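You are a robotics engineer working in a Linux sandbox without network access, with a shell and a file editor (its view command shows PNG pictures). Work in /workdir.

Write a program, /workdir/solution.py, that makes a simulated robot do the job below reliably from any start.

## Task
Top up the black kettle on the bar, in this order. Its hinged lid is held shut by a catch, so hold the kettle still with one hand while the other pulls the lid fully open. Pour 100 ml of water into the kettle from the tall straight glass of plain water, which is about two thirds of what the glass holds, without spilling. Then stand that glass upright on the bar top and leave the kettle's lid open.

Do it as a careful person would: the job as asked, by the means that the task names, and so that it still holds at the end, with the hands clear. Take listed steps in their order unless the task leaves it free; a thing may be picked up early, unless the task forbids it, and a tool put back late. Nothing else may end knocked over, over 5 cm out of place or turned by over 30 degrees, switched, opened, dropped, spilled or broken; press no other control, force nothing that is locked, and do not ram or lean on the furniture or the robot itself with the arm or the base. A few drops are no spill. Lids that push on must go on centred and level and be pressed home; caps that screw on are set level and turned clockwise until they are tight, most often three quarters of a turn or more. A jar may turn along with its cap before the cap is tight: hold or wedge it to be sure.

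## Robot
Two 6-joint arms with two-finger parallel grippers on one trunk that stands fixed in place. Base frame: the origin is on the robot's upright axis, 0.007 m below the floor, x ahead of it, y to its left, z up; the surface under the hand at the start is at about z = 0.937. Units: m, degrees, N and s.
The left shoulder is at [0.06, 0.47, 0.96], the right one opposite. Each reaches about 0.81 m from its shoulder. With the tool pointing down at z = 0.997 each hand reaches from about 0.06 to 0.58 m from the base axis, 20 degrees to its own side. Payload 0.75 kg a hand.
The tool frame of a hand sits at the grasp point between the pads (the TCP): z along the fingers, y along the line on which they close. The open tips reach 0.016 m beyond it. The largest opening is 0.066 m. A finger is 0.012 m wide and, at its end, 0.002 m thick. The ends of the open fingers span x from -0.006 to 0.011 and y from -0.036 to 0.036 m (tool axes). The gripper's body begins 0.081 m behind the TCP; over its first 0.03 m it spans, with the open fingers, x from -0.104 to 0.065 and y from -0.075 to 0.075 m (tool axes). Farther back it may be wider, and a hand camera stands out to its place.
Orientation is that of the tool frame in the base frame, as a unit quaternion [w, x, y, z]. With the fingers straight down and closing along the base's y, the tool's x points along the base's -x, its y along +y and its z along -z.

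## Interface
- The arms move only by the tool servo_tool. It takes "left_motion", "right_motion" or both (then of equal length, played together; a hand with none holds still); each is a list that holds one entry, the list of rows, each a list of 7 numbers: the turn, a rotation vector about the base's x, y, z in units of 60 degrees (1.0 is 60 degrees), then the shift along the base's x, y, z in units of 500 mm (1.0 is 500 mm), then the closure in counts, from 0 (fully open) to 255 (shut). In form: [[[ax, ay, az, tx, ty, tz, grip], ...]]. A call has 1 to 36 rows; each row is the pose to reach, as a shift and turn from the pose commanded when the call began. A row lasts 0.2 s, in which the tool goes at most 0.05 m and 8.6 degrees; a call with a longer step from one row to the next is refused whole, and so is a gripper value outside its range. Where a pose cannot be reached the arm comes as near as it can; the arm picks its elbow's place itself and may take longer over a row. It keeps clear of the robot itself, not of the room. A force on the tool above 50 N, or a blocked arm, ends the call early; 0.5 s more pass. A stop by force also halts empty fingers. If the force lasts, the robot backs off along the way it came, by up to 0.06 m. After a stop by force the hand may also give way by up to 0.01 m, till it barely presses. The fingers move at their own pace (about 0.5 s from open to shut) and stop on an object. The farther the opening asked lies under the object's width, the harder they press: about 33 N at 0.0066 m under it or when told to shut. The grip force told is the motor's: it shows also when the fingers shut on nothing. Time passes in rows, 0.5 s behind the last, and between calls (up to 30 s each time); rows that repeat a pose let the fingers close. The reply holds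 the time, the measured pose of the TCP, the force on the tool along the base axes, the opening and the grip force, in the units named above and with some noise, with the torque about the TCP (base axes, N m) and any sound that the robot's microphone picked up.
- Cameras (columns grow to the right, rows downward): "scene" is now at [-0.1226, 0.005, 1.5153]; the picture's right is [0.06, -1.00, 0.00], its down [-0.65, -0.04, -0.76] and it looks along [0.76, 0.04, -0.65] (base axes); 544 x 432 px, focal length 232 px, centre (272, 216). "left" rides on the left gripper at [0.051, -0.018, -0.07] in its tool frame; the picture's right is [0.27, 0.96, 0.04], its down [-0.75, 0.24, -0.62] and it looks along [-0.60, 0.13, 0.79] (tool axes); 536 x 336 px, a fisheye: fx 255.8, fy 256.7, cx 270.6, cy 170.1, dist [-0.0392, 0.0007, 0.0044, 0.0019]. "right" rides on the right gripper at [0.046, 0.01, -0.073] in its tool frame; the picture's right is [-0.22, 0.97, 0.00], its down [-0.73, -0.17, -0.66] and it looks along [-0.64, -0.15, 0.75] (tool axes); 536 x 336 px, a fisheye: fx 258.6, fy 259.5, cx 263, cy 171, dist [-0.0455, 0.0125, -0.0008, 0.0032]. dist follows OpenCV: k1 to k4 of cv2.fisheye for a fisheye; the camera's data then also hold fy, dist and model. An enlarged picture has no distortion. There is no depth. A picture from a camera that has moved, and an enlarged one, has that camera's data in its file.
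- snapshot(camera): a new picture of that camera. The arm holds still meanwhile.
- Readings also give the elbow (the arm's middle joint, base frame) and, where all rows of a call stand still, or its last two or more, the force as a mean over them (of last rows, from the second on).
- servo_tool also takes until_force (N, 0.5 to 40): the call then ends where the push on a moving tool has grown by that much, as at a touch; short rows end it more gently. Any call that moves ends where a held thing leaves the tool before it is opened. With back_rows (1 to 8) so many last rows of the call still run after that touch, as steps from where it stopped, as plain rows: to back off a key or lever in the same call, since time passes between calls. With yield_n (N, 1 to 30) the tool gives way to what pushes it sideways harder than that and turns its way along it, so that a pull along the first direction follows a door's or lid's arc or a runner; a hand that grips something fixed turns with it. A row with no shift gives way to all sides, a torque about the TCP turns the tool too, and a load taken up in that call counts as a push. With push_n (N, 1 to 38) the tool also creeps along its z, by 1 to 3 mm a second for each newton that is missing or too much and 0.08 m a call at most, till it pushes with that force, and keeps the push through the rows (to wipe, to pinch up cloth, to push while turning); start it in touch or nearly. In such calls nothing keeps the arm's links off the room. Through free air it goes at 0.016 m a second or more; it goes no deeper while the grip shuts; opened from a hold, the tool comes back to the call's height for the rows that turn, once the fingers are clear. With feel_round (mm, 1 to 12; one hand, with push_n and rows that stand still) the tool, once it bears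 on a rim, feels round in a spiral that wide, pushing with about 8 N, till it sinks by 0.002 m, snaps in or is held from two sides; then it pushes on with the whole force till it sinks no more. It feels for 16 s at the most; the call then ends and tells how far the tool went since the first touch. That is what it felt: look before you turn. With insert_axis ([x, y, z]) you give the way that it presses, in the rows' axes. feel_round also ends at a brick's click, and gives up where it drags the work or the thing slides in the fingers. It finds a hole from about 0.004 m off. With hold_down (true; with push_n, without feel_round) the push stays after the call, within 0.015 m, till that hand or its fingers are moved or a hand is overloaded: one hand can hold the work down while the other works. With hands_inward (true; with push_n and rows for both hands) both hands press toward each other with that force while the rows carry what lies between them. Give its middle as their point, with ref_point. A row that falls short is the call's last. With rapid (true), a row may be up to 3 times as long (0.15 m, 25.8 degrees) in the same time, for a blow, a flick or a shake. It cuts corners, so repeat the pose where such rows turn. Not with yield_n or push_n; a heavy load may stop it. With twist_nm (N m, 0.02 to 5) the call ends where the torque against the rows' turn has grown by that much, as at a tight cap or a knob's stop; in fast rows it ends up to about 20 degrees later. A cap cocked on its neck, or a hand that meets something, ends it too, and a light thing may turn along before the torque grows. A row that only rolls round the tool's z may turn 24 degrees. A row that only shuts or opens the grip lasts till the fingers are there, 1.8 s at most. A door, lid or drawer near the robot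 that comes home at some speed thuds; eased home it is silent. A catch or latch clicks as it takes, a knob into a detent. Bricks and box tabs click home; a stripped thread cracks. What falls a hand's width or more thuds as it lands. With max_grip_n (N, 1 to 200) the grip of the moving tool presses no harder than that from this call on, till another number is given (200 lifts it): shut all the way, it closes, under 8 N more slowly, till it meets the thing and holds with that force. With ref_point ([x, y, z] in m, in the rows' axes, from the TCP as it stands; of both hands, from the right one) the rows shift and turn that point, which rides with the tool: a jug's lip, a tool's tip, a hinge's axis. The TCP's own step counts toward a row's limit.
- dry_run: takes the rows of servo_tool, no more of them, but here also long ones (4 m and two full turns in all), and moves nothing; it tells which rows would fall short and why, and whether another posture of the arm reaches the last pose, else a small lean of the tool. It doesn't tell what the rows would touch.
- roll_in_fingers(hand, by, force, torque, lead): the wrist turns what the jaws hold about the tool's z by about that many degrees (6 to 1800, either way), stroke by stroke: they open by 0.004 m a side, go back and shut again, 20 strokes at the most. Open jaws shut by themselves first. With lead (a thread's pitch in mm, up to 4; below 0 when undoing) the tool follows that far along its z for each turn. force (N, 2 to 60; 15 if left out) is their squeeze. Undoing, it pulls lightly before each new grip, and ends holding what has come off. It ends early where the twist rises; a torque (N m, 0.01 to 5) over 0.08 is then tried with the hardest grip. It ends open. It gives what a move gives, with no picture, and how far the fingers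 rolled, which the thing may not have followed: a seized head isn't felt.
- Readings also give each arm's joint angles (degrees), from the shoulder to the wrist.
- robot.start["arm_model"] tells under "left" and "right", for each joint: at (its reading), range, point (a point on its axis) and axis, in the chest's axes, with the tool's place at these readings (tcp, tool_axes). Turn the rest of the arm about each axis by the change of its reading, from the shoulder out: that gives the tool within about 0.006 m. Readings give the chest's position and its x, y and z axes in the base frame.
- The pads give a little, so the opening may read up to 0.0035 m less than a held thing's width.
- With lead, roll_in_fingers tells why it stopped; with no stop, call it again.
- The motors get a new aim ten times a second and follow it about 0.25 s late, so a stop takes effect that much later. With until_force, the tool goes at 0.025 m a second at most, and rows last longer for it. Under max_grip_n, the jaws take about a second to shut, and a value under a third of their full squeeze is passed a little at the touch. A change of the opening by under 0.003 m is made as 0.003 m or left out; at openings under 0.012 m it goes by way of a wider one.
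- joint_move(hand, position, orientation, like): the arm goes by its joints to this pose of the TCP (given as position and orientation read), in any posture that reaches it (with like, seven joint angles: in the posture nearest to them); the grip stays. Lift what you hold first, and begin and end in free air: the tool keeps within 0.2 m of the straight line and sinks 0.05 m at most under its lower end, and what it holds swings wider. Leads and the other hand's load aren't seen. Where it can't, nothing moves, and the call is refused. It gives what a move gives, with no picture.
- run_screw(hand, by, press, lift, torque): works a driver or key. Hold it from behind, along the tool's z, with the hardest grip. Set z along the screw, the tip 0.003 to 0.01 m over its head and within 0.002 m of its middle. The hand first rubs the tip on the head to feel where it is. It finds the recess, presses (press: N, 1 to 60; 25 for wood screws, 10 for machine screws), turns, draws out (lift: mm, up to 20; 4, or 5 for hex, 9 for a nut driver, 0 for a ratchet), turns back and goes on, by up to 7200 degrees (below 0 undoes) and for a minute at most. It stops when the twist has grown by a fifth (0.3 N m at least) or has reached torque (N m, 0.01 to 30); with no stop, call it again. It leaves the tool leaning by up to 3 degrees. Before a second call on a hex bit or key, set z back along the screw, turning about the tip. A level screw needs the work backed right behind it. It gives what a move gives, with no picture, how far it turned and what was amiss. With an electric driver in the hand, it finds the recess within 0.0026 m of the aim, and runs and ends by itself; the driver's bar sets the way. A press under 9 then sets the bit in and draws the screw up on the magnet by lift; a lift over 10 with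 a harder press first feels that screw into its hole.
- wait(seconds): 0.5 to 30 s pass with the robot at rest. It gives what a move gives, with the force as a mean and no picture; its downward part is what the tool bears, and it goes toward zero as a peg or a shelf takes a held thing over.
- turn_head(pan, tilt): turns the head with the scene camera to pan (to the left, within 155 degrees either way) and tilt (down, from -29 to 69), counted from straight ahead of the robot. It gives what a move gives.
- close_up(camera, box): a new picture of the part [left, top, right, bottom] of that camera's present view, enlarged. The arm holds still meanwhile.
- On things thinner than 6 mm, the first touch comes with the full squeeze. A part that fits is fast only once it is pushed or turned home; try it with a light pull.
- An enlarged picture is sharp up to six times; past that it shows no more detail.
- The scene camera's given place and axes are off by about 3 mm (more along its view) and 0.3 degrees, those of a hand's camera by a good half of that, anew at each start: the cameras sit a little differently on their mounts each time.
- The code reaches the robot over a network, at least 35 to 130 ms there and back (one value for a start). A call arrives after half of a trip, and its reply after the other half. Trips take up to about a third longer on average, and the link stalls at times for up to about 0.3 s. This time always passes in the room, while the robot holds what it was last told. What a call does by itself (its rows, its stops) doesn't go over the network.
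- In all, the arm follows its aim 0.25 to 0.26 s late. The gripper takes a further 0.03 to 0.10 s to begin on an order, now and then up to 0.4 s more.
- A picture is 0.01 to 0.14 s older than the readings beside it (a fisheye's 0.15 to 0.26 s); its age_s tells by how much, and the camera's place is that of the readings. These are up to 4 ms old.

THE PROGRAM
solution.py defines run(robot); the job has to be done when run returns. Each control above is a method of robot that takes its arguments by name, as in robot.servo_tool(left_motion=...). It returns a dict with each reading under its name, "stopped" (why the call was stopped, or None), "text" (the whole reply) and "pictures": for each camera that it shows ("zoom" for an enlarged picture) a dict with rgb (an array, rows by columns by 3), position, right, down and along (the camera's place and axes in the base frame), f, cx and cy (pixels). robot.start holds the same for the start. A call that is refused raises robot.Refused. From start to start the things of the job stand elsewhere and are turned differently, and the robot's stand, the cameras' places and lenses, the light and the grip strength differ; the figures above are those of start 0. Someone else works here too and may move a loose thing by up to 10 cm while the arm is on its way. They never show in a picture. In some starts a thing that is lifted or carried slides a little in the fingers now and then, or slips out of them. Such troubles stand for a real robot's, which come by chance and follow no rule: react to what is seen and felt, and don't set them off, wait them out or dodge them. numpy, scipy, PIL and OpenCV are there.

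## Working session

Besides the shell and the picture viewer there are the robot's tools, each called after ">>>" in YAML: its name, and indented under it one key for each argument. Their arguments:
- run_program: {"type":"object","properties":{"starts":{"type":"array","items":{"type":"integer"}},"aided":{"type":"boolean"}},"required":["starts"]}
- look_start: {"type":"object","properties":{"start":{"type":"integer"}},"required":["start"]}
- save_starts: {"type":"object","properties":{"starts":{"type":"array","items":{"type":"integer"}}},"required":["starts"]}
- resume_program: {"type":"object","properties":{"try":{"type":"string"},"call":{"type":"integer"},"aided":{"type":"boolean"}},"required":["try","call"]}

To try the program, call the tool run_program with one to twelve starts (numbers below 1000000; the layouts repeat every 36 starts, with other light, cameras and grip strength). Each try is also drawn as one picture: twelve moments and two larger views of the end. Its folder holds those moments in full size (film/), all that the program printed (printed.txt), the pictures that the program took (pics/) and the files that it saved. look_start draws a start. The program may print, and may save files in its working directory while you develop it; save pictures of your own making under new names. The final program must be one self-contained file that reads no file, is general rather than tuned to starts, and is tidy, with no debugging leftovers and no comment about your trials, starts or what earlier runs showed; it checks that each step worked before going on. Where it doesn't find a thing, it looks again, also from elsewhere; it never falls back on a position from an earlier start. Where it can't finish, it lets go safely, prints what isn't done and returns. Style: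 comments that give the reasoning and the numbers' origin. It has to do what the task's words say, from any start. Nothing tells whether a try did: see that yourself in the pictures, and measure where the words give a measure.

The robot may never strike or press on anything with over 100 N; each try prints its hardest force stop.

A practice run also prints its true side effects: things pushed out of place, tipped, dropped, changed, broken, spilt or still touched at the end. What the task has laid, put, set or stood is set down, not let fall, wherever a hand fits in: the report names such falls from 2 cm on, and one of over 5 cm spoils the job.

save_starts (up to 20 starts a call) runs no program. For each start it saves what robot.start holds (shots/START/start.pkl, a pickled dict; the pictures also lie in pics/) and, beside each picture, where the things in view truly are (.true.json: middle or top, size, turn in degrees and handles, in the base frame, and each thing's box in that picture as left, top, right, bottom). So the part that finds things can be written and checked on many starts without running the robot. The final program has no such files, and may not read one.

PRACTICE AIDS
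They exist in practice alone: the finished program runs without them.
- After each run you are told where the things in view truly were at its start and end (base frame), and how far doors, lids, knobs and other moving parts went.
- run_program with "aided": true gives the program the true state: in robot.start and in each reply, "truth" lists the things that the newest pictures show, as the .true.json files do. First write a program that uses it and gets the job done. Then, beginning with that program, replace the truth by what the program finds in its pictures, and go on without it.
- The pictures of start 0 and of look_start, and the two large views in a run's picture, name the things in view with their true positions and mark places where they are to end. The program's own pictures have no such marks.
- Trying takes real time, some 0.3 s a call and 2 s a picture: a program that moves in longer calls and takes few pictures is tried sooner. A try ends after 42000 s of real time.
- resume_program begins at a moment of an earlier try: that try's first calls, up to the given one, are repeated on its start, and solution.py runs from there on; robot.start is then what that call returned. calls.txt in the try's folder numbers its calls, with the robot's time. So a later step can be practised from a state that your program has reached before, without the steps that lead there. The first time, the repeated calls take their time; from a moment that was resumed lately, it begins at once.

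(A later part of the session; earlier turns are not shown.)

```bash
cd /workdir && cat src/10_geometry.py src/20_vision.py
```

```text
from collections import namedtuple
from contextlib import suppress
from itertools import cycle, islice

import cv2
import numpy as np
from scipy import ndimage
from scipy.sparse import csr_matrix
from scipy.sparse.csgraph import dijkstra
from scipy.spatial import KDTree
from scipy.spatial.transform import Rotation

DEG = np.pi / 180
X, Y, Z = np.eye(3)


class Trouble(Exception):
    """A step did not work; the message says what was seen or felt."""


# ---------------------------------------------------------------- geometry
# A pose is a 4 x 4 matrix. All helpers take stacks of them as well.

def norm(v):
    return np.linalg.norm(v, axis=-1)


def unit(v):
    return v / np.maximum(norm(v), 1e-12)[..., None]


def wrap(angle):
    return (angle + np.pi) % (2 * np.pi) - np.pi


def bearing(v):
    return np.arctan2(v[..., 1], v[..., 0])


def pose(axes=np.eye(3), at=np.zeros(3)):
    axes, at = np.asarray(axes), np.asarray(at)
    out = np.zeros(np.broadcast_shapes(axes.shape[:-2], at.shape[:-1]) + (4, 4))
    out[..., :3, :3], out[..., :3, 3], out[..., 3, 3] = axes, at, 1
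    return out


def shift(x=0.0, y=0.0, z=0.0):
    return pose(at=np.stack(np.broadcast_arrays(x, y, z), -1))


def turn(axis, angle):
    angle = np.asarray(angle, float)[..., None, None]
    k = np.cross(np.eye(3), axis)
    return pose(np.eye(3) + np.sin(angle) * k + (1 - np.cos(angle)) * k @ k)


def twist(step):
    """The pose of six numbers: a shift and a rotation vector."""
    return pose(Rotation.from_rotvec(step[..., 3:]).as_matrix(), step[..., :3])


def rotvec(T):
    return Rotation.from_matrix(T[..., :3, :3]).as_rotvec()


def inverse(T):
    back = np.swapaxes(T[..., :3, :3], -1, -2)
    return pose(back, -(back @ T[..., :3, 3:])[..., 0])


def place(T):
    return T[..., :3, 3]


def carry(T, points):
    """Points of T's frame in the frame that T is given in."""
    points = np.asarray(points, float)
    if points.ndim == 1:
        return T[..., :3, :3] @ points + place(T)
    return points @ np.swapaxes(T[..., :3, :3], -1, -2) + place(T)[..., None, :]


def standing(T, height):
    """The upright pose at this height that is nearest to T."""
    return shift(*place(T)[:2], height) @ turn(Z, bearing(T[:3, 0]))


def glide(A, B, count=None):
    """Poses on the straight way from A (left out) to B, 1 cm or 3 degrees apart."""
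    spin, way = rotvec(B @ inverse(A)), place(B) - place(A)
    count = count or 1 + int(max(norm(way) / 0.01, norm(spin) / (3 * DEG)))
    part = np.arange(1, count + 1)[:, None] / count
    return pose(Rotation.from_rotvec(part * spin).as_matrix() @ A[:3, :3], place(A) + part * way)


def grid(*ranges):
    return [g.ravel() for g in np.meshgrid(*ranges, indexing="ij")]


def to_segment(points, a, b):
    a, way = np.asarray(a), np.subtract(b, a)
    part = np.clip((points - a) @ way / (way @ way), 0, 1)
    return norm(points - a - part[..., None] * way)


def to_corner(a, b):
    """Signed distance to a solid from the signed distances to two faces at right angles."""
    return np.hypot(np.maximum(a, 0), np.maximum(b, 0)) + np.minimum(np.maximum(a, b), 0)


# ---------------------------------------------------------------- the arms' build
# Lengths and ranges as robot.start["arm_model"] gives them. The wrist's axes meet in a
# point, so the joint angles of a pose follow in closed form. The left arm counts its
# first, fourth and sixth joint the other way round.
SHOULDER = {"left": np.array([0.06, 0.47, 0.96]), "right": np.array([0.06, -0.47, 0.96])}
SENSE = {"left": np.array([-1, 1, 1, -1, 1, -1]), "right": np.ones(6)}
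UPPER_ARM, FOREARM, HAND, CRANK = 0.3059, 0.3000, 0.1998, 11.28 * DEG
LOWEST = np.array([-175, -104, 2, -175, -105, -175]) * DEG
HIGHEST = np.array([175, 70, 178, 175, 126, 175]) * DEG


def arm_frames(side, q):
    """Poses of the elbow and the tool at joint angles q."""
    q = np.moveaxis(np.asarray(q), -1, 0)
    elbow = shift(*SHOULDER[side]) @ turn(Z, q[0]) @ turn(Y, q[1] + CRANK) @ shift(z=UPPER_ARM)
    wrist = elbow @ turn(Y, q[2] - CRANK) @ shift(z=FOREARM)
    return elbow, wrist @ turn(Z, q[3]) @ turn(Y, q[4]) @ turn(Z, q[5]) @ shift(z=HAND)


def tool_pose(side, q):
    return arm_frames(side, q)[1]


def joint_angles(shoulder, T, bend):
    """Joint angles of tool pose T, elbow up, the wrist bent to side +1 or -1; NaN out of reach."""
    x, y, z = np.moveaxis(place(T) - HAND * T[..., :3, 2] - shoulder, -1, 0)
    cos = (x * x + y * y + z * z - UPPER_ARM ** 2 - FOREARM ** 2) / (2 * UPPER_ARM * FOREARM)
    waist, fold = np.arctan2(y, x), np.arccos(np.where(np.abs(cos) < 1, cos, np.nan))
    lean = np.arctan2(np.hypot(x, y), z) - np.arctan2(FOREARM * np.sin(fold), UPPER_ARM + FOREARM * cos)
    # The tool's axes in the forearm's frame give the wrist's three angles.
    x, y, z = np.moveaxis(T[..., :3, :3], (-2, -1), (0, 1))
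    x, y = np.cos(waist) * x + np.sin(waist) * y, np.cos(waist) * y - np.sin(waist) * x
    cos, sin = np.cos(lean + fold), np.sin(lean + fold)
    x, z = cos * x - sin * z, cos * z + sin * x
    return np.stack([waist, lean - CRANK, fold + CRANK, np.arctan2(bend * y[2], bend * x[2]),
                     bend * np.arccos(np.clip(z[2], -1, 1)), np.arctan2(bend * z[1], -bend * z[0])], -1)


def leeway(q):
    """The angle left to the nearest joint end, straight wrist or straight elbow.

    At a straight wrist a small turn of the tool swings two joints far round. Near a straight
    elbow the joints' friction reads as a force of 22 N / sin(fold), and 50 N stop the arm.
    """
    ends = np.minimum(q - LOWEST, HIGHEST - q).min(-1)
    straight = np.minimum(q[..., 2] - CRANK - 28 * DEG, np.abs(q[..., 4]) - 8 * DEG)
    return np.nan_to_num(np.minimum(ends, straight), nan=-1.0)


def moments(q):
    """The moments (N m) on the shoulder of the arm's own weight and of a full glass in the
    hand. The masses are estimates: upper arm 0.8, forearm 0.74, hand 0.71 and glass 0.42 kg."""
    lean, slope = q[..., 1] + CRANK, q[..., 1] + q[..., 2]
    outward = np.sin(slope) * np.cos(q[..., 4]) + np.cos(slope) * np.sin(q[..., 4]) * np.cos(q[..., 3])
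    spans = np.stack([UPPER_ARM * np.sin(lean), FOREARM * np.sin(slope), HAND * outward], -1)
    return spans @ [20.0, 11.5, 3.6], spans @ [4.1, 4.1, 3.7]


def burden(q):
    """How hard it is to carry the glass at these joint angles; 1 is as much as is asked of an arm.

    The shoulder's motor stalls when it has to lift about 11.6 N m. The glass also adds to the
    friction, which then reads as 35 N where the elbow is folded by 45 degrees.
    """
    fold = np.minimum(q[..., 2] - CRANK, 90 * DEG)
    return np.maximum(sum(moments(q)) / 11.0, np.sqrt(np.sin(45 * DEG) / np.sin(fold)))


def hand_balls(gap):
    """Balls (x, y, z, radius) that cover the hand, in the tool frame, measured off pictures."""
    finger = [(0.002, 0.002, 0.012, 0.005), (0.002, 0.005, -0.002, 0.007),
              (-0.006, 0.010, -0.018, 0.008), (0.009, 0.010, -0.018, 0.008),
              (-0.011, 0.015, -0.036, 0.011), (0.013, 0.015, -0.036, 0.011),
              (-0.015, 0.017, -0.054, 0.012), (0.019, 0.017, -0.054, 0.012),
              (0.0, 0.018, -0.074, 0.018)]
    fingers = [(x, s * (gap / 2 + y), z, r) for x, y, z, r in finger for s in (1, -1)]
    rail = [(x, y, -0.091, 0.015) for x in (-0.01, 0.01) for y in np.linspace(-0.063, 0.063, 6)]
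    camera = [(0.055, 0.012, -0.079, 0.016), (0.055, -0.012, -0.079, 0.016)]
    bracket = [(-0.055, 0, -0.125, 0.024), (-0.088, 0, -0.115, 0.031)]
    wrist = [(-0.01, 0, -0.12, 0.034), (0, 0, -0.16, 0.03), (0, 0, -0.2, 0.036)]
    return np.array(fingers + rail + camera + bracket + wrist)


def arm_balls(side, q, gap):
    """Centres and radii of the balls that cover hand and forearm; the fingertips come first."""
    elbow, tool = arm_frames(side, q)
    hand = hand_balls(gap)
    centres = carry(tool, hand[:, :3])
    part = np.linspace(0, 0.84, 6)[:, None]
    forearm = place(elbow)[..., None, :] * (1 - part) + centres[..., -1:, :] * part
    return np.concatenate([centres, forearm], -2), np.r_[hand[:, 3], np.full(6, 0.04)]


# ---------------------------------------------------------------- fitting outlines to pictures
# A black kettle on black stone and a clear glass give no colours to go by, but their shapes
# are known. An outline is an array of rows (point, outward normal, kind), and a thing is
# found by moving its outline till it lies on the picture's edges.
STEP, PALE, GLINT, LINE = range(4)  # any edge, paler inside, a bright line, any thin line
Fit = namedtuple("Fit", "pose mark support")


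def outline_rows(points, normals, kind):
    points, normals = np.broadcast_arrays(points, normals)
    return np.c_[points, normals, np.full(len(points), kind)]


def curve_outline(points, eye, kind):
    return outline_rows(points, unit(np.cross(np.gradient(points, axis=0), eye - points)), kind)


def ring_outline(points, eye, kind, near, outward=1):
    """The part of a ring round z whose cosine to the eye lies in `near`; outward 1 is up."""
    rows = curve_outline(points, eye, kind)
    rows[:, 3:6] *= outward * np.copysign(1, rows[:, 5:6])
    cosine = unit(points[:, :2]) @ unit(eye[:2])
    return rows[(cosine >= near[0]) & (cosine <= near[1])]


def moved(T, outline):
    return np.c_[carry(T, outline[:, :3]), outline[:, 3:6] @ T[:3, :3].T, outline[:, 6]]


def rounded(corners, count):
    """Evenly spaced points on a polygon whose corners are cut three times (Chaikin)."""
    p = np.array(corners, float)
    for _ in range(3):
        cuts = np.stack([0.75 * p[:-1] + 0.25 * p[1:], 0.25 * p[:-1] + 0.75 * p[1:]], 1)
        p = np.r_[p[:1], cuts.reshape(-1, p.shape[1]), p[-1:]]
    run = np.r_[0, np.cumsum(norm(np.diff(p, axis=0)))]
    at = np.linspace(0, run[-1], count)
    return np.stack([np.interp(at, run, column) for column in p.T], -1)


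def circle(count):
    angle = np.linspace(-np.pi, np.pi, count + 1)
    return np.stack([np.cos(angle), np.sin(angle), 0 * angle], -1)


def lathe(profile, count):
    """A grid of points on the surface made by turning rows (radius, height) round z."""
    return profile[:, None, :1] * circle(count) + profile[:, None, 1:] * Z


def with_normals(points):
    normals = np.cross(np.gradient(points, axis=1, edge_order=2), np.gradient(points, axis=0))
    return np.concatenate([points, unit(normals)], -1)


def silhouette(surface, eye):
    """Where a surface grid turns away from the eye, as an outline."""
    facing = np.sum(surface[..., 3:] * (eye - surface[..., :3]), -1)
    found = []
    for s, f in ((surface, facing), (np.swapaxes(surface, 0, 1), facing.T)):
        cross = f[:-1] * f[1:] < 0
        part = (f[:-1][cross] / (f[:-1][cross] - f[1:][cross]))[:, None]
        found.append(s[:-1][cross] * (1 - part) + s[1:][cross] * part)
    found = np.concatenate(found)
    return outline_rows(found[:, :3], unit(found[:, 3:]), STEP)


def in_sight(points, eye, distance, depth):
    """Whether each point's ray to the eye stays less than depth deep in a solid."""
    steps = np.r_[0.004:0.03:0.004, 0.03:0.4:0.012][:, None, None]
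    steps = np.minimum(steps, norm(eye - points)[:, None])
    return distance(points + steps * unit(eye - points)).min(0) > -depth


class View:
    """One picture with its camera. `unhidden` tells which points nothing else covers."""

    def __init__(self, picture, unhidden=None):
        self.picture, self.unhidden = picture, unhidden
        axes = np.stack([picture[k] for k in ("right", "down", "along")], 1)
        self.camera = pose(axes, picture["position"])
        self.eye = place(self.camera)
        self.size = np.array(picture["rgb"].shape[1::-1])
        # On a log scale an edge is as strong in dim light as in bright; 25 tames the grain.
        self.tone = np.log(picture["rgb"].astype(np.float32) + 25)
        self.blurs = {}

    def pixels(self, points):
        p, pic = (points - self.eye) @ self.camera[:3, :3], self.picture
        if pic.get("model") == "fisheye":
            off = np.arctan2(norm(p[..., :2]), p[..., 2])
            off = off * np.polyval([*pic["dist"][::-1], 1], np.minimum(off, 1.3) ** 2)
            flat = unit(p[..., :2]) * off[..., None]
        else:
            flat = p[..., :2] / np.maximum(p[..., 2:], 1e-3)
        return flat * [pic["f"], pic.get("fy", pic["f"])] + [pic["cx"] - 0.5, pic["cy"] - 0.5]

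    def shows(self, points):
        at = self.pixels(points)
        inside = np.all((at > 3) & (at < self.size - 4), -1)
        if self.picture.get("model") == "fisheye":  # its corners are black
            inside &= norm(at - self.size / 2) < 0.47 * self.size[0]
        return inside

    def project(self, outline, T):
        """The pixels of an outline at pose T, and its unit normals in the picture."""
        at = self.pixels(carry(T, outline[:, :3]))
        return at, unit(self.pixels(carry(T, outline[:, :3] + 1e-4 * outline[:, 3:6])) - at)

    def visible(self, shape, T, spacing):
        """The part of a shape's outline that this picture shows, a point every few pixels."""
        outline = shape(carry(inverse(T), self.eye))
        outline = outline[self.shows(carry(T, outline[:, :3]))]
        cell = np.floor(self.pixels(carry(T, outline[:, :3])) / spacing) @ [4, 4096] + outline[:, 6]
        outline = outline[np.sort(np.unique(cell, return_index=True)[1])]
        if self.unhidden and len(outline):
            outline = outline[self.unhidden(carry(T, outline[:, :3]), self.eye)]
        return outline

    def sample(self, at, blur):
        if blur not in self.blurs:
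            self.blurs[blur] = cv2.GaussianBlur(self.tone, (0, 0), blur)
        flat = np.ascontiguousarray(at.reshape(-1, at.shape[-2], 2), np.float32)
        tones = cv2.remap(self.blurs[blur], flat, None, cv2.INTER_LINEAR, None, cv2.BORDER_REPLICATE)
        return tones.reshape(at.shape[:-1] + (3,))

    def evidence(self, at, normal, kind, scale):
        """How well (0 to 1) the picture shows each point's kind of edge, at `scale` pixels."""
        tangent = normal[..., ::-1] * [1, -1]

        def strip(offset):  # a mean along the edge keeps it and evens out the stone's specks
            middle = at + offset * scale * normal
            return sum(self.sample(middle + k * scale * tangent, 0.7 * scale) for k in (-2, 0, 2)) / 3

        inner, middle, outer = strip(-1.4), strip(0), strip(1.4)
        step = norm(inner - outer) / np.sqrt(3)
        ridge = (middle - (inner + outer) / 2).mean(-1)
        # Where the tone also changes along the outline, the edge belongs to something else.
        clutter = norm(self.sample(at + 1.4 * scale * tangent, 0.7 * scale)
                       - self.sample(at - 1.4 * scale * tangent, 0.7 * scale)) / np.sqrt(3)
        strength = np.choose(kind.astype(int), [step, (inner - outer).mean(-1), 1.5 * ridge,
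                                                np.maximum(2.5 * np.abs(ridge), step)])
        strength = np.maximum(strength, 0) ** 2
        return strength / (strength + 0.06 ** 2 + (1.5 * clutter) ** 2), np.sqrt(strength)

    def match(self, outline, T, scale):
        """The mean evidence for an outline at each of the poses T."""
        at, normal = self.project(outline, T)
        inside = np.all((at > 0) & (at < self.size - 1), -1)
        return (self.evidence(at, normal, outline[:, 6], scale)[0] * inside).mean(-1)


def refine(view, shape, guess, freedom, state, scales):
    """Pull an outline onto the edges near it; returns the new state.

    The pose is guess @ twist(state @ freedom): each row of `freedom` is a motion of one
    standard deviation, so what the picture cannot tell stays near the guess. Each point
    weighs all edges along its normal, with a window that narrows from pass to pass.
    """
    def posed(s):
        return guess @ twist(s @ freedom)

    for scale in scales:
        outline = view.visible(shape, posed(state), 2 + 1.5 * scale)
        if len(outline) < 12:
            break
        at, normal = view.project(outline, posed(state))
        nudged = view.project(outline, posed(state + 0.01 * np.eye(len(state))))[0]
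        slope = np.sum((nudged - at) * normal, -1).T / 0.01
        offsets = np.arange(-5, 5.1, 0.5)[:, None] * scale
        likely, strength = view.evidence(at + offsets[..., None] * normal, normal, outline[:, 6], scale)
        crest = strength / np.maximum(ndimage.maximum_filter1d(strength, 7, axis=0), 1e-6)
        likely = likely * crest ** 6
        change = np.zeros(len(state))
        for window in np.array([2.5, 2, 1.5, 1.2, 1, 0.8, 0.8, 0.8]) * scale:
            weight = likely * np.exp(-0.5 * ((offsets - slope @ change) / window) ** 2)
            weight /= (weight.sum(0) + 0.25) * (2.5 * window) ** 2
            change = np.linalg.solve((slope.T * weight.sum(0)) @ slope + np.eye(len(state)),
                                     slope.T @ (weight * offsets).sum(0) - state)
        state = state + change
    return state


def judged(view, shape, T, scale=1.0, fewest=30):
    """A pose with its mean evidence, and the sum beyond the 0.25 that bare stone gives."""
    outline = view.visible(shape, T, 3.5)
    mark = float(view.match(outline, T, scale)) if len(outline) >= fewest else 0.0
    return Fit(T, mark, (mark - 0.25) * len(outline))


def strongest(fits):
    return max(fits, key=lambda found: found.support)


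def polish(view, shape, guess, freedom, state=0.0):
    state = refine(view, shape, guess, freedom, state + np.zeros(len(freedom)), (3, 2, 1.4, 1))
    return judged(view, shape, guess @ twist(state @ freedom))


def fit(view, shape, guess, freedom, tries=900):
    """The best Fit near the guess: random poses, bred from coarse to fine, then polished."""
    rng, outline = np.random.default_rng(0), view.visible(shape, guess, 9)
    if len(outline) < 12:
        return Fit(guess, 0.0, 0.0)
    states = 1.25 * rng.normal(size=(tries, len(freedom)))
    for scale, spread in ((4, 0.4), (2.5, 0.2), (1.8, 0)):
        marks = view.match(outline, guess @ twist(states @ freedom), scale)
        best = states[np.argsort(-marks)[:tries // 20]]
        states = np.r_[best, rng.normal(np.repeat(best, 11, axis=0), spread)]
    return strongest(polish(view, shape, guess, freedom, state) for state in (0.0, *best[[0, 3, 9]]))


def freedoms(shifts, turns, about=np.zeros(3)):
    """Rows for fit(): shifts (m) along and turns (degrees) round the shape's axes at a point."""
    spins = np.diag(np.broadcast_to(turns, 3)) * DEG
    rows = np.r_[np.c_[np.diag(np.broadcast_to(shifts, 3)), np.zeros((3, 3))],
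                 np.c_[np.cross(about, spins), spins]]
    return rows[rows.any(1)]
```

```bash
cd /workdir && cat src/30_kettle.py src/40_glass.py src/50_arm.py
```

```text
# ---------------------------------------------------------------- the kettle
# Its frame: the origin under the middle of its foot, x toward the handle, z up. The sizes (m)
# were fitted to enlarged pictures from all sides; the curves are given by their corners.
BODY = [(0.0743, 0), (0.0773, 0), (0.0773, 0.003), (0.0786, 0.0065), (0.0786, 0.0225),
        (0.0692, 0.11), (0.061, 0.18), (0.0586, 0.192)]
LID = [(0.0571, 0.1963), (0.0591, 0.1963), (0.0591, 0.2014), (0.0551, 0.2039),
       (0.03, 0.2055), (0.001, 0.2091)]
KNOB_SIDE = [(0.0055, 0.208), (0.0055, 0.2185), (0.0055, 0.2195), (0.0118, 0.2195),
             (0.0118, 0.2267), (0.001, 0.2267)]
HANDLE = [(0.061, 0, 0.1777), (0.0928, 0, 0.1806), (0.1048, 0, 0.1806), (0.1223, 0, 0.1629),
          (0.1223, 0, 0.1509), (0.127, 0, 0.0778), (0.127, 0, 0.0658), (0.1162, 0, 0.047),
          (0.078, 0, 0.0372)]
HANDLE_RADIUS = 0.0111
RIM_RADIUS, RIM_HEIGHT = 0.0589, 0.1964
LID_FRONT = -0.0425  # the lid is cut off straight here, which leaves the spout open
HINGE = np.array([0.061, 0, 0.199])
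KNOB = np.array([-0.0126, 0, 0.223])
FULLY_OPEN = 82 * DEG
LID_RESTS = 0.0, FULLY_OPEN  # left alone, the lid is either down or at its stop


def lid_pose(angle):
    return shift(*HINGE) @ turn(Y, angle) @ shift(*-HINGE)


def to_body(p):
    wall = norm(p[..., :2]) - np.interp(p[..., 2], [0.015, 0.11, 0.19], [0.0786, 0.0692, 0.059])
    spout = to_segment(p, (-0.045, 0, 0.16), (-0.066, 0, 0.186)) - 0.011
    return np.minimum(to_corner(wall, p[..., 2] - RIM_HEIGHT), spout)


def to_handle(p):
    bars = (HANDLE[0], HANDLE[2]), HANDLE[2:4], (HANDLE[3], HANDLE[6]), HANDLE[7:9]
    return np.min([to_segment(p, a, b) for a, b in bars], 0) - HANDLE_RADIUS


def to_lid(p):
    off = norm(p[..., :2])
    return to_corner(np.maximum(off - RIM_RADIUS, LID_FRONT - p[..., 0]),
                     np.maximum(RIM_HEIGHT - p[..., 2], p[..., 2] - 0.209 + 0.1 * off))


def to_knob(p):
    return to_corner(norm((p - KNOB)[..., :2]) - 0.011, np.abs(p[..., 2] - KNOB[2]) - 0.003)


def to_switch(p):
    """The on-off tab sticks out at the foot, 60 degrees round from the handle: a wide berth."""
    return to_segment(p, (0.04, -0.07, 0.022), (0.056, -0.098, 0.022)) - 0.025


def to_kettle(p, lid=0.0):
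    on_lid = carry(lid_pose(-lid), p)
    return np.min([to_body(p), to_handle(p), to_lid(on_lid), to_knob(on_lid)], 0)


def kettle_parts():
    around = circle(160)
    spout = around * 0.0207 * np.exp(-(wrap(bearing(around) - np.pi) / 0.293) ** 2)[:, None]
    body = lathe(rounded(BODY, 110), 160)
    body += spout * np.maximum(0, (body[..., 2:] - 0.151) / 0.043) ** 2
    core, section = rounded(HANDLE, 110), circle(20)
    across = np.cross(unit(np.gradient(core, axis=0)), Y)[:, None]
    handle = core[:, None] + HANDLE_RADIUS * (section[:, :1] * Y + section[:, 1:2] * across)
    lid, knob = lathe(rounded(LID, 44), 160), lathe(rounded(KNOB_SIDE, 30), 40) + KNOB[0] * X
    rim = around * RIM_RADIUS + spout + RIM_HEIGHT * Z
    return [with_normals(surface) for surface in (body, handle, lid, knob)], rim


KETTLE_SURFACES, KETTLE_RIM = kettle_parts()


def kettle_bands(eye):
    """The near halves of the steel rim and of the edge between the body and its darker foot."""
    return np.r_[ring_outline(KETTLE_RIM, eye, GLINT, (0, 1)),
                 ring_outline(circle(160) * 0.0786 + 0.0175 * Z, eye, PALE, (0.25, 1), -1)]


def kettle_shape(lid):
    """The function that gives the kettle's outline from an eye, with the lid at this angle."""
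    def shape(eye):
        lid_eye = carry(lid_pose(-lid), eye)
        body, handle = (silhouette(surface, eye) for surface in KETTLE_SURFACES[:2])
        dome, knob = (silhouette(surface, lid_eye) for surface in KETTLE_SURFACES[2:])
        front = np.linspace([LID_FRONT, -0.036, 0.2018], [LID_FRONT, 0.036, 0.2018], 40)
        top = np.r_[dome[dome[:, 0] > LID_FRONT], knob, curve_outline(front, lid_eye, STEP)]
        far_rim = ring_outline(KETTLE_RIM, eye, GLINT, (-1, 0))
        rows = np.r_[moved(lid_pose(lid), top), body, handle, kettle_bands(eye),
                     far_rim[(far_rim[:, 0] < LID_FRONT) | (lid > 0.3)]]
        return rows[in_sight(rows[:, :3], eye, lambda p: to_kettle(p, lid), 0.0015)]
    return shape


def lid_shape(lid):
    """Like kettle_shape(), but only what tells an open lid from a shut one."""
    def shape(eye):
        rows = kettle_shape(lid)(eye)
        beyond_near_rim = (rows[:, :2] @ unit(eye[:2]) < 0.02) | (rows[:, 2] > 0.212)
        return rows[beyond_near_rim & (rows[:, 2] > 0.196) & (rows[:, 0] > LID_FRONT - 0.001)]
    return shape


def round_kettle_shape(eye):
    """What shows of the kettle however it is turned."""
    aside = turn(Z, bearing(eye))  # this puts the spout out of sight
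    eye = carry(inverse(aside), eye)
    body = silhouette(KETTLE_SURFACES[0][::2, ::2], eye)
    return moved(aside, np.r_[body[body[:, 2] < 0.16], kettle_bands(eye)])


# ---------------------------------------------------------------- the glass
# Its frame: the origin under the middle of its foot, z along its axis. Sizes (m) as fitted
# to enlarged pictures.
GLASS_HEIGHT, GLASS_FLOOR, GLASS_WALL = 0.15, 0.015, 0.0018
GLASS_GAP = 0.055  # the fingertips' opening while it is held: they stand closer than their roots
USUAL_LEVEL = 0.0715  # 150 ml, of which the task's 100 ml are two thirds


def glass_radius(z):
    return np.interp(z, [0, GLASS_HEIGHT], [0.0297, 0.0315])


def to_glass(p):
    return to_corner(norm(p[..., :2]) - glass_radius(p[..., 2]),
                     np.abs(p[..., 2] - GLASS_HEIGHT / 2) - GLASS_HEIGHT / 2)


def glass_arc(eye, z, kind, near=(-1, 1), inset=0.0, outward=1, up=Z):
    """The outline of a ring round the glass that is level to `up`."""
    ring = circle(150) * (glass_radius(z) - inset)
    return ring_outline(ring + (z - ring @ up / up[2])[:, None] * Z, eye, kind, near, outward)


def glass_sides(eye, low, high, kind):
    z = np.arange(low, high, 0.0012)[:, None]
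    grazing = np.arccos(np.minimum(1, glass_radius(z[:, 0]) / norm(eye[:2])))
    outs = (turn(Z, bearing(eye) + side * grazing)[:, :3, 0] for side in (1, -1))
    return np.concatenate([outline_rows(out * glass_radius(z) + z * Z, out, kind) for out in outs])


def water_edge(eye):
    """Against the dark stone the water is a pale body; from low down it is seen against the wall."""
    return PALE if eye[2] > 0.2 else STEP


def level_shape(level, up=Z):
    """The function that gives the near and the far edge of the water's surface from an eye.
    From below, the far edge is seen through the water, which bends the rays, so it is left out."""
    def shape(eye):
        near = glass_arc(eye, level, water_edge(eye), (0.4, 1), GLASS_WALL / 3, up=up)
        far = glass_arc(eye, level, water_edge(eye), (-1, -0.3), 1.3 * GLASS_WALL, up=up)
        return np.r_[near, far] if (eye - level * Z) @ up > -0.003 else near
    return shape


def glass_shape(level):
    """The function that gives the standing glass's outline from an eye; the level may be None."""
    def shape(eye):
        rows = np.r_[glass_arc(eye, GLASS_HEIGHT - 0.001, LINE, inset=GLASS_WALL / 2),
                     glass_arc(eye, GLASS_FLOOR, PALE, (0.2, 1), outward=-1),
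                     glass_arc(eye, 0, STEP, (0.3, 1))]
        if level is None:
            return np.r_[rows, glass_sides(eye, GLASS_FLOOR, 0.146, LINE)]
        return np.r_[rows, level_shape(level)(eye), glass_sides(eye, level + 0.004, 0.146, LINE),
                     glass_sides(eye, GLASS_FLOOR, level - 0.002, water_edge(eye))]
    return shape


def held_glass_shape(eye):
    """The outline that the camera of the holding hand sees, from beside the glass's foot."""
    return np.r_[glass_arc(eye, GLASS_HEIGHT - 0.001, LINE, inset=GLASS_WALL / 2),
                 glass_sides(eye, 0.005, 0.146, LINE)]


# ---------------------------------------------------------------- one arm
WIDE = 0.066  # the hand's largest opening
MOST_LAG = np.array([1.5, 4.8, 3.5, 6, 6, 8]) * DEG  # of each joint behind its aim, if all is well
GIVE = np.array([0.6, 0.2, 0.3, 0.6, 0.3, 0.6]) * DEG  # of each joint under 1 N m, roughly
REST = shift(0.16, 0, 0.2) @ turn(Y, np.pi)  # of the tool from its shoulder: out of the head's view


def to_fingers(p, gap):
    """Roughly the distance to the two wedge-shaped fingers, in the tool frame."""
    x, y, z = p[..., 0] - 0.002, np.abs(p[..., 1]) - gap / 2, p[..., 2]
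    return np.max([np.abs(x) - np.interp(z, [-0.08, -0.05, 0.016], [0.024, 0.03, 0.006]),
                   np.interp(z, [-0.08, 0.016], [0.009, 0]) - y,
                   y - np.interp(z, [-0.04, 0.016], [0.026, 0.002]), z - 0.016, -0.08 - z], 0)


class Arm:
    """Moves one arm along paths of true joint angles, and learns how its readings are off."""

    def __init__(self, robot, readings, side):
        self.robot, self.readings, self.side, self.other = robot, readings, side, None
        self.mount = inverse(self.read_pose()) @ View(robot.start["pictures"][side]).camera
        # What has to be added to the readings: six joint angles and a shift. Seen against
        # the kettle, nearly all of the "2 to 6 degrees" sits in the waist and the wrist.
        self.offsets = np.zeros(9)
        self.doubt = np.diag(np.r_[np.array([0.9, 0.3, 0.3, 2.2, 2, 2.4]) * DEG, [0.003] * 3] ** 2)
        self.aim = self.read_angles() - np.array([0, 0.2, 0.3, 0, 0, 0]) * DEG  # sag at rest
        self.aim_known, self.closure = True, 0
        self.rest = self.angles(pose(at=SHOULDER[side]) @ REST, 1)
        self.load = None  # the glass's pose in the tool frame while it is held
        self.strength = 1.0  # the burden that it is trusted with

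    def reading(self, name):
        return self.readings[f"{self.side}_{name}"]

    def read_pose(self):
        axes = Rotation.from_quat(np.roll(self.reading("orientation"), -1)).as_matrix()
        return pose(axes, self.reading("position"))

    def read_angles(self):
        q = np.delete(self.reading("joint angles"), 2) * DEG * SENSE[self.side]
        finer = joint_angles(SHOULDER[self.side], self.read_pose(), 1)  # the pose has more digits
        return np.r_[finer[:3], q[3:]] if q[2] > CRANK + 10 * DEG else q

    @property
    def gap(self):
        return self.reading("finger_gap")

    @property
    def q(self):
        return self.read_angles() + self.offsets[:6]

    @property
    def tool(self):
        return shift(*self.offsets[6:]) @ tool_pose(self.side, self.q)

    @property
    def stalled(self):
        return self.read_angles()[1] - self.aim[1] > MOST_LAG[1]

    @property
    def propped(self):  # in free air a laden hand hangs at least 7 mm under its aim
        return self.read_pose()[2, 3] > tool_pose(self.side, self.aim)[2, 3]

    @property
    def wound_up(self):  # a free wrist trails by 1.4 degrees at most; from 2.5 on it tips the kettle
        return norm((self.read_angles() - self.aim)[3:]) > 1.8 * DEG

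    def angles(self, T, bend=None):
        bend = np.copysign(1, self.q[4]) if bend is None else bend
        return joint_angles(SHOULDER[self.side] + self.offsets[6:], T, bend)

    def balls(self, q):
        centres, radii = arm_balls(self.side, q, self.gap)
        if self.load is not None:
            more = glass_balls(tool_pose(self.side, q) @ self.load)
            centres, radii = np.concatenate([centres, more[0]], -2), np.r_[radii, more[1]]
        return centres + self.offsets[6:], radii

    def trail(self, q, way, before):
        """How far each joint comes to rest from its aim after moving this way.

        Friction makes a dead band, widest in the shoulder, where it grows with the moment
        that is lifted. The degrees were read off the joints in free air.
        """
        own, held = np.array(moments(q)) * [1, self.load is not None]
        rising = np.array([-0.2, 0.25 + 0.13 * held, -0.25 + 0.2 * held, -0.2, -0.15, -0.1]) * DEG
        falling = np.array([0.15, 1.6 + 0.18 * own + 0.25 * held, 0.95 + 0.2 * held, 0.1, 0.25, 0.1]) * DEG
        return np.where(way > 0.03 * DEG, rising, np.where(way < -0.03 * DEG, falling, before))

    def follow(self, path, speed):
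        """Go through these joint angles at a share of the top speed."""
        path = np.reshape(path, (-1, 6))
        if np.isnan(path).any():
            raise Trouble(f"the {self.side} hand cannot reach that far")
        q, aims = self.read_angles(), [self.aim]
        for target in path[path[:, 4] != 0] - self.offsets[:6]:
            aim = target - self.trail(target, target - q, q - aims[-1])
            if aim[4] * aims[-1][4] < 0:
                self.play(aims[1:])
                self.jump(aim)
                aims = [self.aim]
            A, B = tool_pose(self.side, [aims[-1], aim])
            rows = max(norm(place(B) - place(A)) / 0.04, norm(rotvec(B @ inverse(A))) / (7.5 * DEG),
                       np.abs(aim - aims[-1]).max() / (12 * DEG))
            aims += list(np.linspace(aims[-1], aim, 2 + int(rows / speed))[1:])
            q = target
        self.play(aims[1:])

    def play(self, aims):
        for first in range(0, len(aims), 36):
            part = np.array(aims[first:first + 36])
            A, B = tool_pose(self.side, self.aim), tool_pose(self.side, part)
            rows = np.c_[rotvec(B @ inverse(A)) / (60 * DEG), (place(B) - place(A)) / 0.5,
                         np.full(len(B), self.closure)]
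            self.take_in(self.robot.servo_tool(**{f"{self.side}_motion": [rows.tolist()]}), part[-1])

    def jump(self, aim):
        """A short move by the joints. Unlike rows it can pass through a straight wrist, and it
        is absolute, so the aim is known again after it. If it is refused, rows have to do."""
        T = tool_pose(self.side, aim)
        try:
            reply = self.robot.joint_move(
                hand=self.side, position=place(T).tolist(),
                orientation=np.roll(Rotation.from_matrix(T[:3, :3]).as_quat(), 1).tolist(),
                like=np.insert(aim * SENSE[self.side] / DEG, 2, 0).tolist())
        except self.robot.Refused:
            return
        self.aim_known = True
        self.take_in(reply, aim)

    def take_in(self, reply, aim):
        """Take in the reply to a move. To fall short by little more than the dead band is no harm."""
        self.readings.update(reply)
        self.aim = aim
        if reply["stopped"]:
            for arm in self, self.other:  # a stop makes both arms aim at where they are
                arm.aim, arm.aim_known = arm.read_angles(), False
            raise Trouble(reply["stopped"])
        if "out of reach" in reply["text"]:
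            self.aim_known = False
            if np.any(np.abs(self.read_angles() - aim) > MOST_LAG):
                self.aim = self.read_angles()
                raise Trouble(f"the {self.side} hand fell short")

    def glide_through(self, poses, speed):
        path = np.concatenate([glide(A, B) for A, B in zip(poses, poses[1:])])
        self.follow(self.angles(path), speed)

    def glide_to(self, T, speed=0.5):
        self.glide_through([self.tool, T], speed)

    def wait(self, seconds):
        self.readings.update(self.robot.wait(seconds=seconds))

    def settle(self, T, within=0.004):
        """Nudge the joints till the tool is at T, within so much along each of its axes. What is
        near enough is left alone, since a joint that turns back has to cross its dead band."""
        for _ in range(4):
            miss = carry(inverse(T), place(self.tool))
            if np.all(np.abs(miss) < within):
                break
            goal = self.angles(T @ shift(*(miss * (np.abs(miss) < within))))
            short, slack = np.clip(goal - self.q, -2 * DEG, 2 * DEG), self.read_angles() - self.aim
            short *= np.abs(short) > np.array([0.06, 0.12, 0.15, 0.4, 0.3, 0.4]) * DEG
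            # A joint that already pulls harder than the dead band says keeps that pull.
            band = self.trail(goal, short, slack)
            nudge = short + 0.9 * np.where((slack - band) * short > 0, slack - band, 0)
            self.play([self.aim + nudge / 2, self.aim + nudge])

    def strain(self, start, force, torque=np.zeros(3)):
        """Aim such that the tool, if held at the read angles `start`, exerts about this much."""
        T, nudged = tool_pose(self.side, start), tool_pose(self.side, start + 1e-4 * np.eye(6))
        lead = GIVE * ((place(nudged) - place(T)) @ force + rotvec(nudged @ inverse(T)) @ torque) / 1e-4
        aim = start + lead - self.trail(start, lead, start - self.aim)
        aim[1] = max(aim[1], self.read_angles()[1] - MOST_LAG[1])  # the shoulder can lift no harder
        self.ease_to(aim)

    def ease_to(self, aim):
        self.play(np.linspace(self.aim, aim, 5)[1:])

    def grip(self, opening):
        self.closure = round(255 * (1 - opening / WIDE))
        self.play([self.aim] * 2)

    def view(self, unhidden=lambda points, eye: True):
        """A picture from the hand's camera, placed by the corrected readings."""
        self.wait(0.5)  # a fisheye's picture is 0.26 s old
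        picture = dict(self.robot.snapshot(camera=self.side)["pictures"][self.side])
        tool, gap = self.tool, self.gap
        picture.update(zip(("right", "down", "along", "position"), (tool @ self.mount)[:3].T))

        def past_fingers(points, eye):
            steps = np.minimum(np.arange(0.02, 0.125, 0.004)[:, None], norm(points - eye))
            rays = carry(inverse(tool), eye + steps[..., None] * unit(points - eye))
            return (to_fingers(rays, gap).min(0) > 0.003) & unhidden(points, eye)
        return View(picture, past_fingers)

    def seeming(self, T):
        """How each offset would make a thing at pose T seem to shift and turn, in its frame."""
        nudges = 1e-4 * np.eye(9)
        tools = pose(at=self.offsets[6:] + nudges[:, 6:]) @ tool_pose(self.side, self.q + nudges[:, :6])
        seen = inverse(T) @ self.tool @ inverse(tools) @ T
        return np.c_[place(seen), rotvec(seen)].T / 1e-4

    def freedom(self, T):
        """The rows for fit() that stand for the doubt about the offsets, which drift with posture."""
        self.doubt += np.diag(np.r_[np.array([0.1, 0.1, 0.1, 0.3, 0.3, 0.3]) * DEG, [0.0025] * 3] ** 2)
        return (self.seeming(T) @ np.linalg.cholesky(self.doubt)).T

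    def calibrate(self, T, seen, spread):
        """A Kalman step: a thing known to be at pose T seemed to be at `seen`."""
        H, miss = self.seeming(T), inverse(T) @ seen
        gain = self.doubt @ H.T @ np.linalg.inv(H @ self.doubt @ H.T + np.diag(spread) ** 2)
        self.offsets += gain @ np.r_[place(miss), rotvec(miss)]
        self.doubt -= gain @ H @ self.doubt
```

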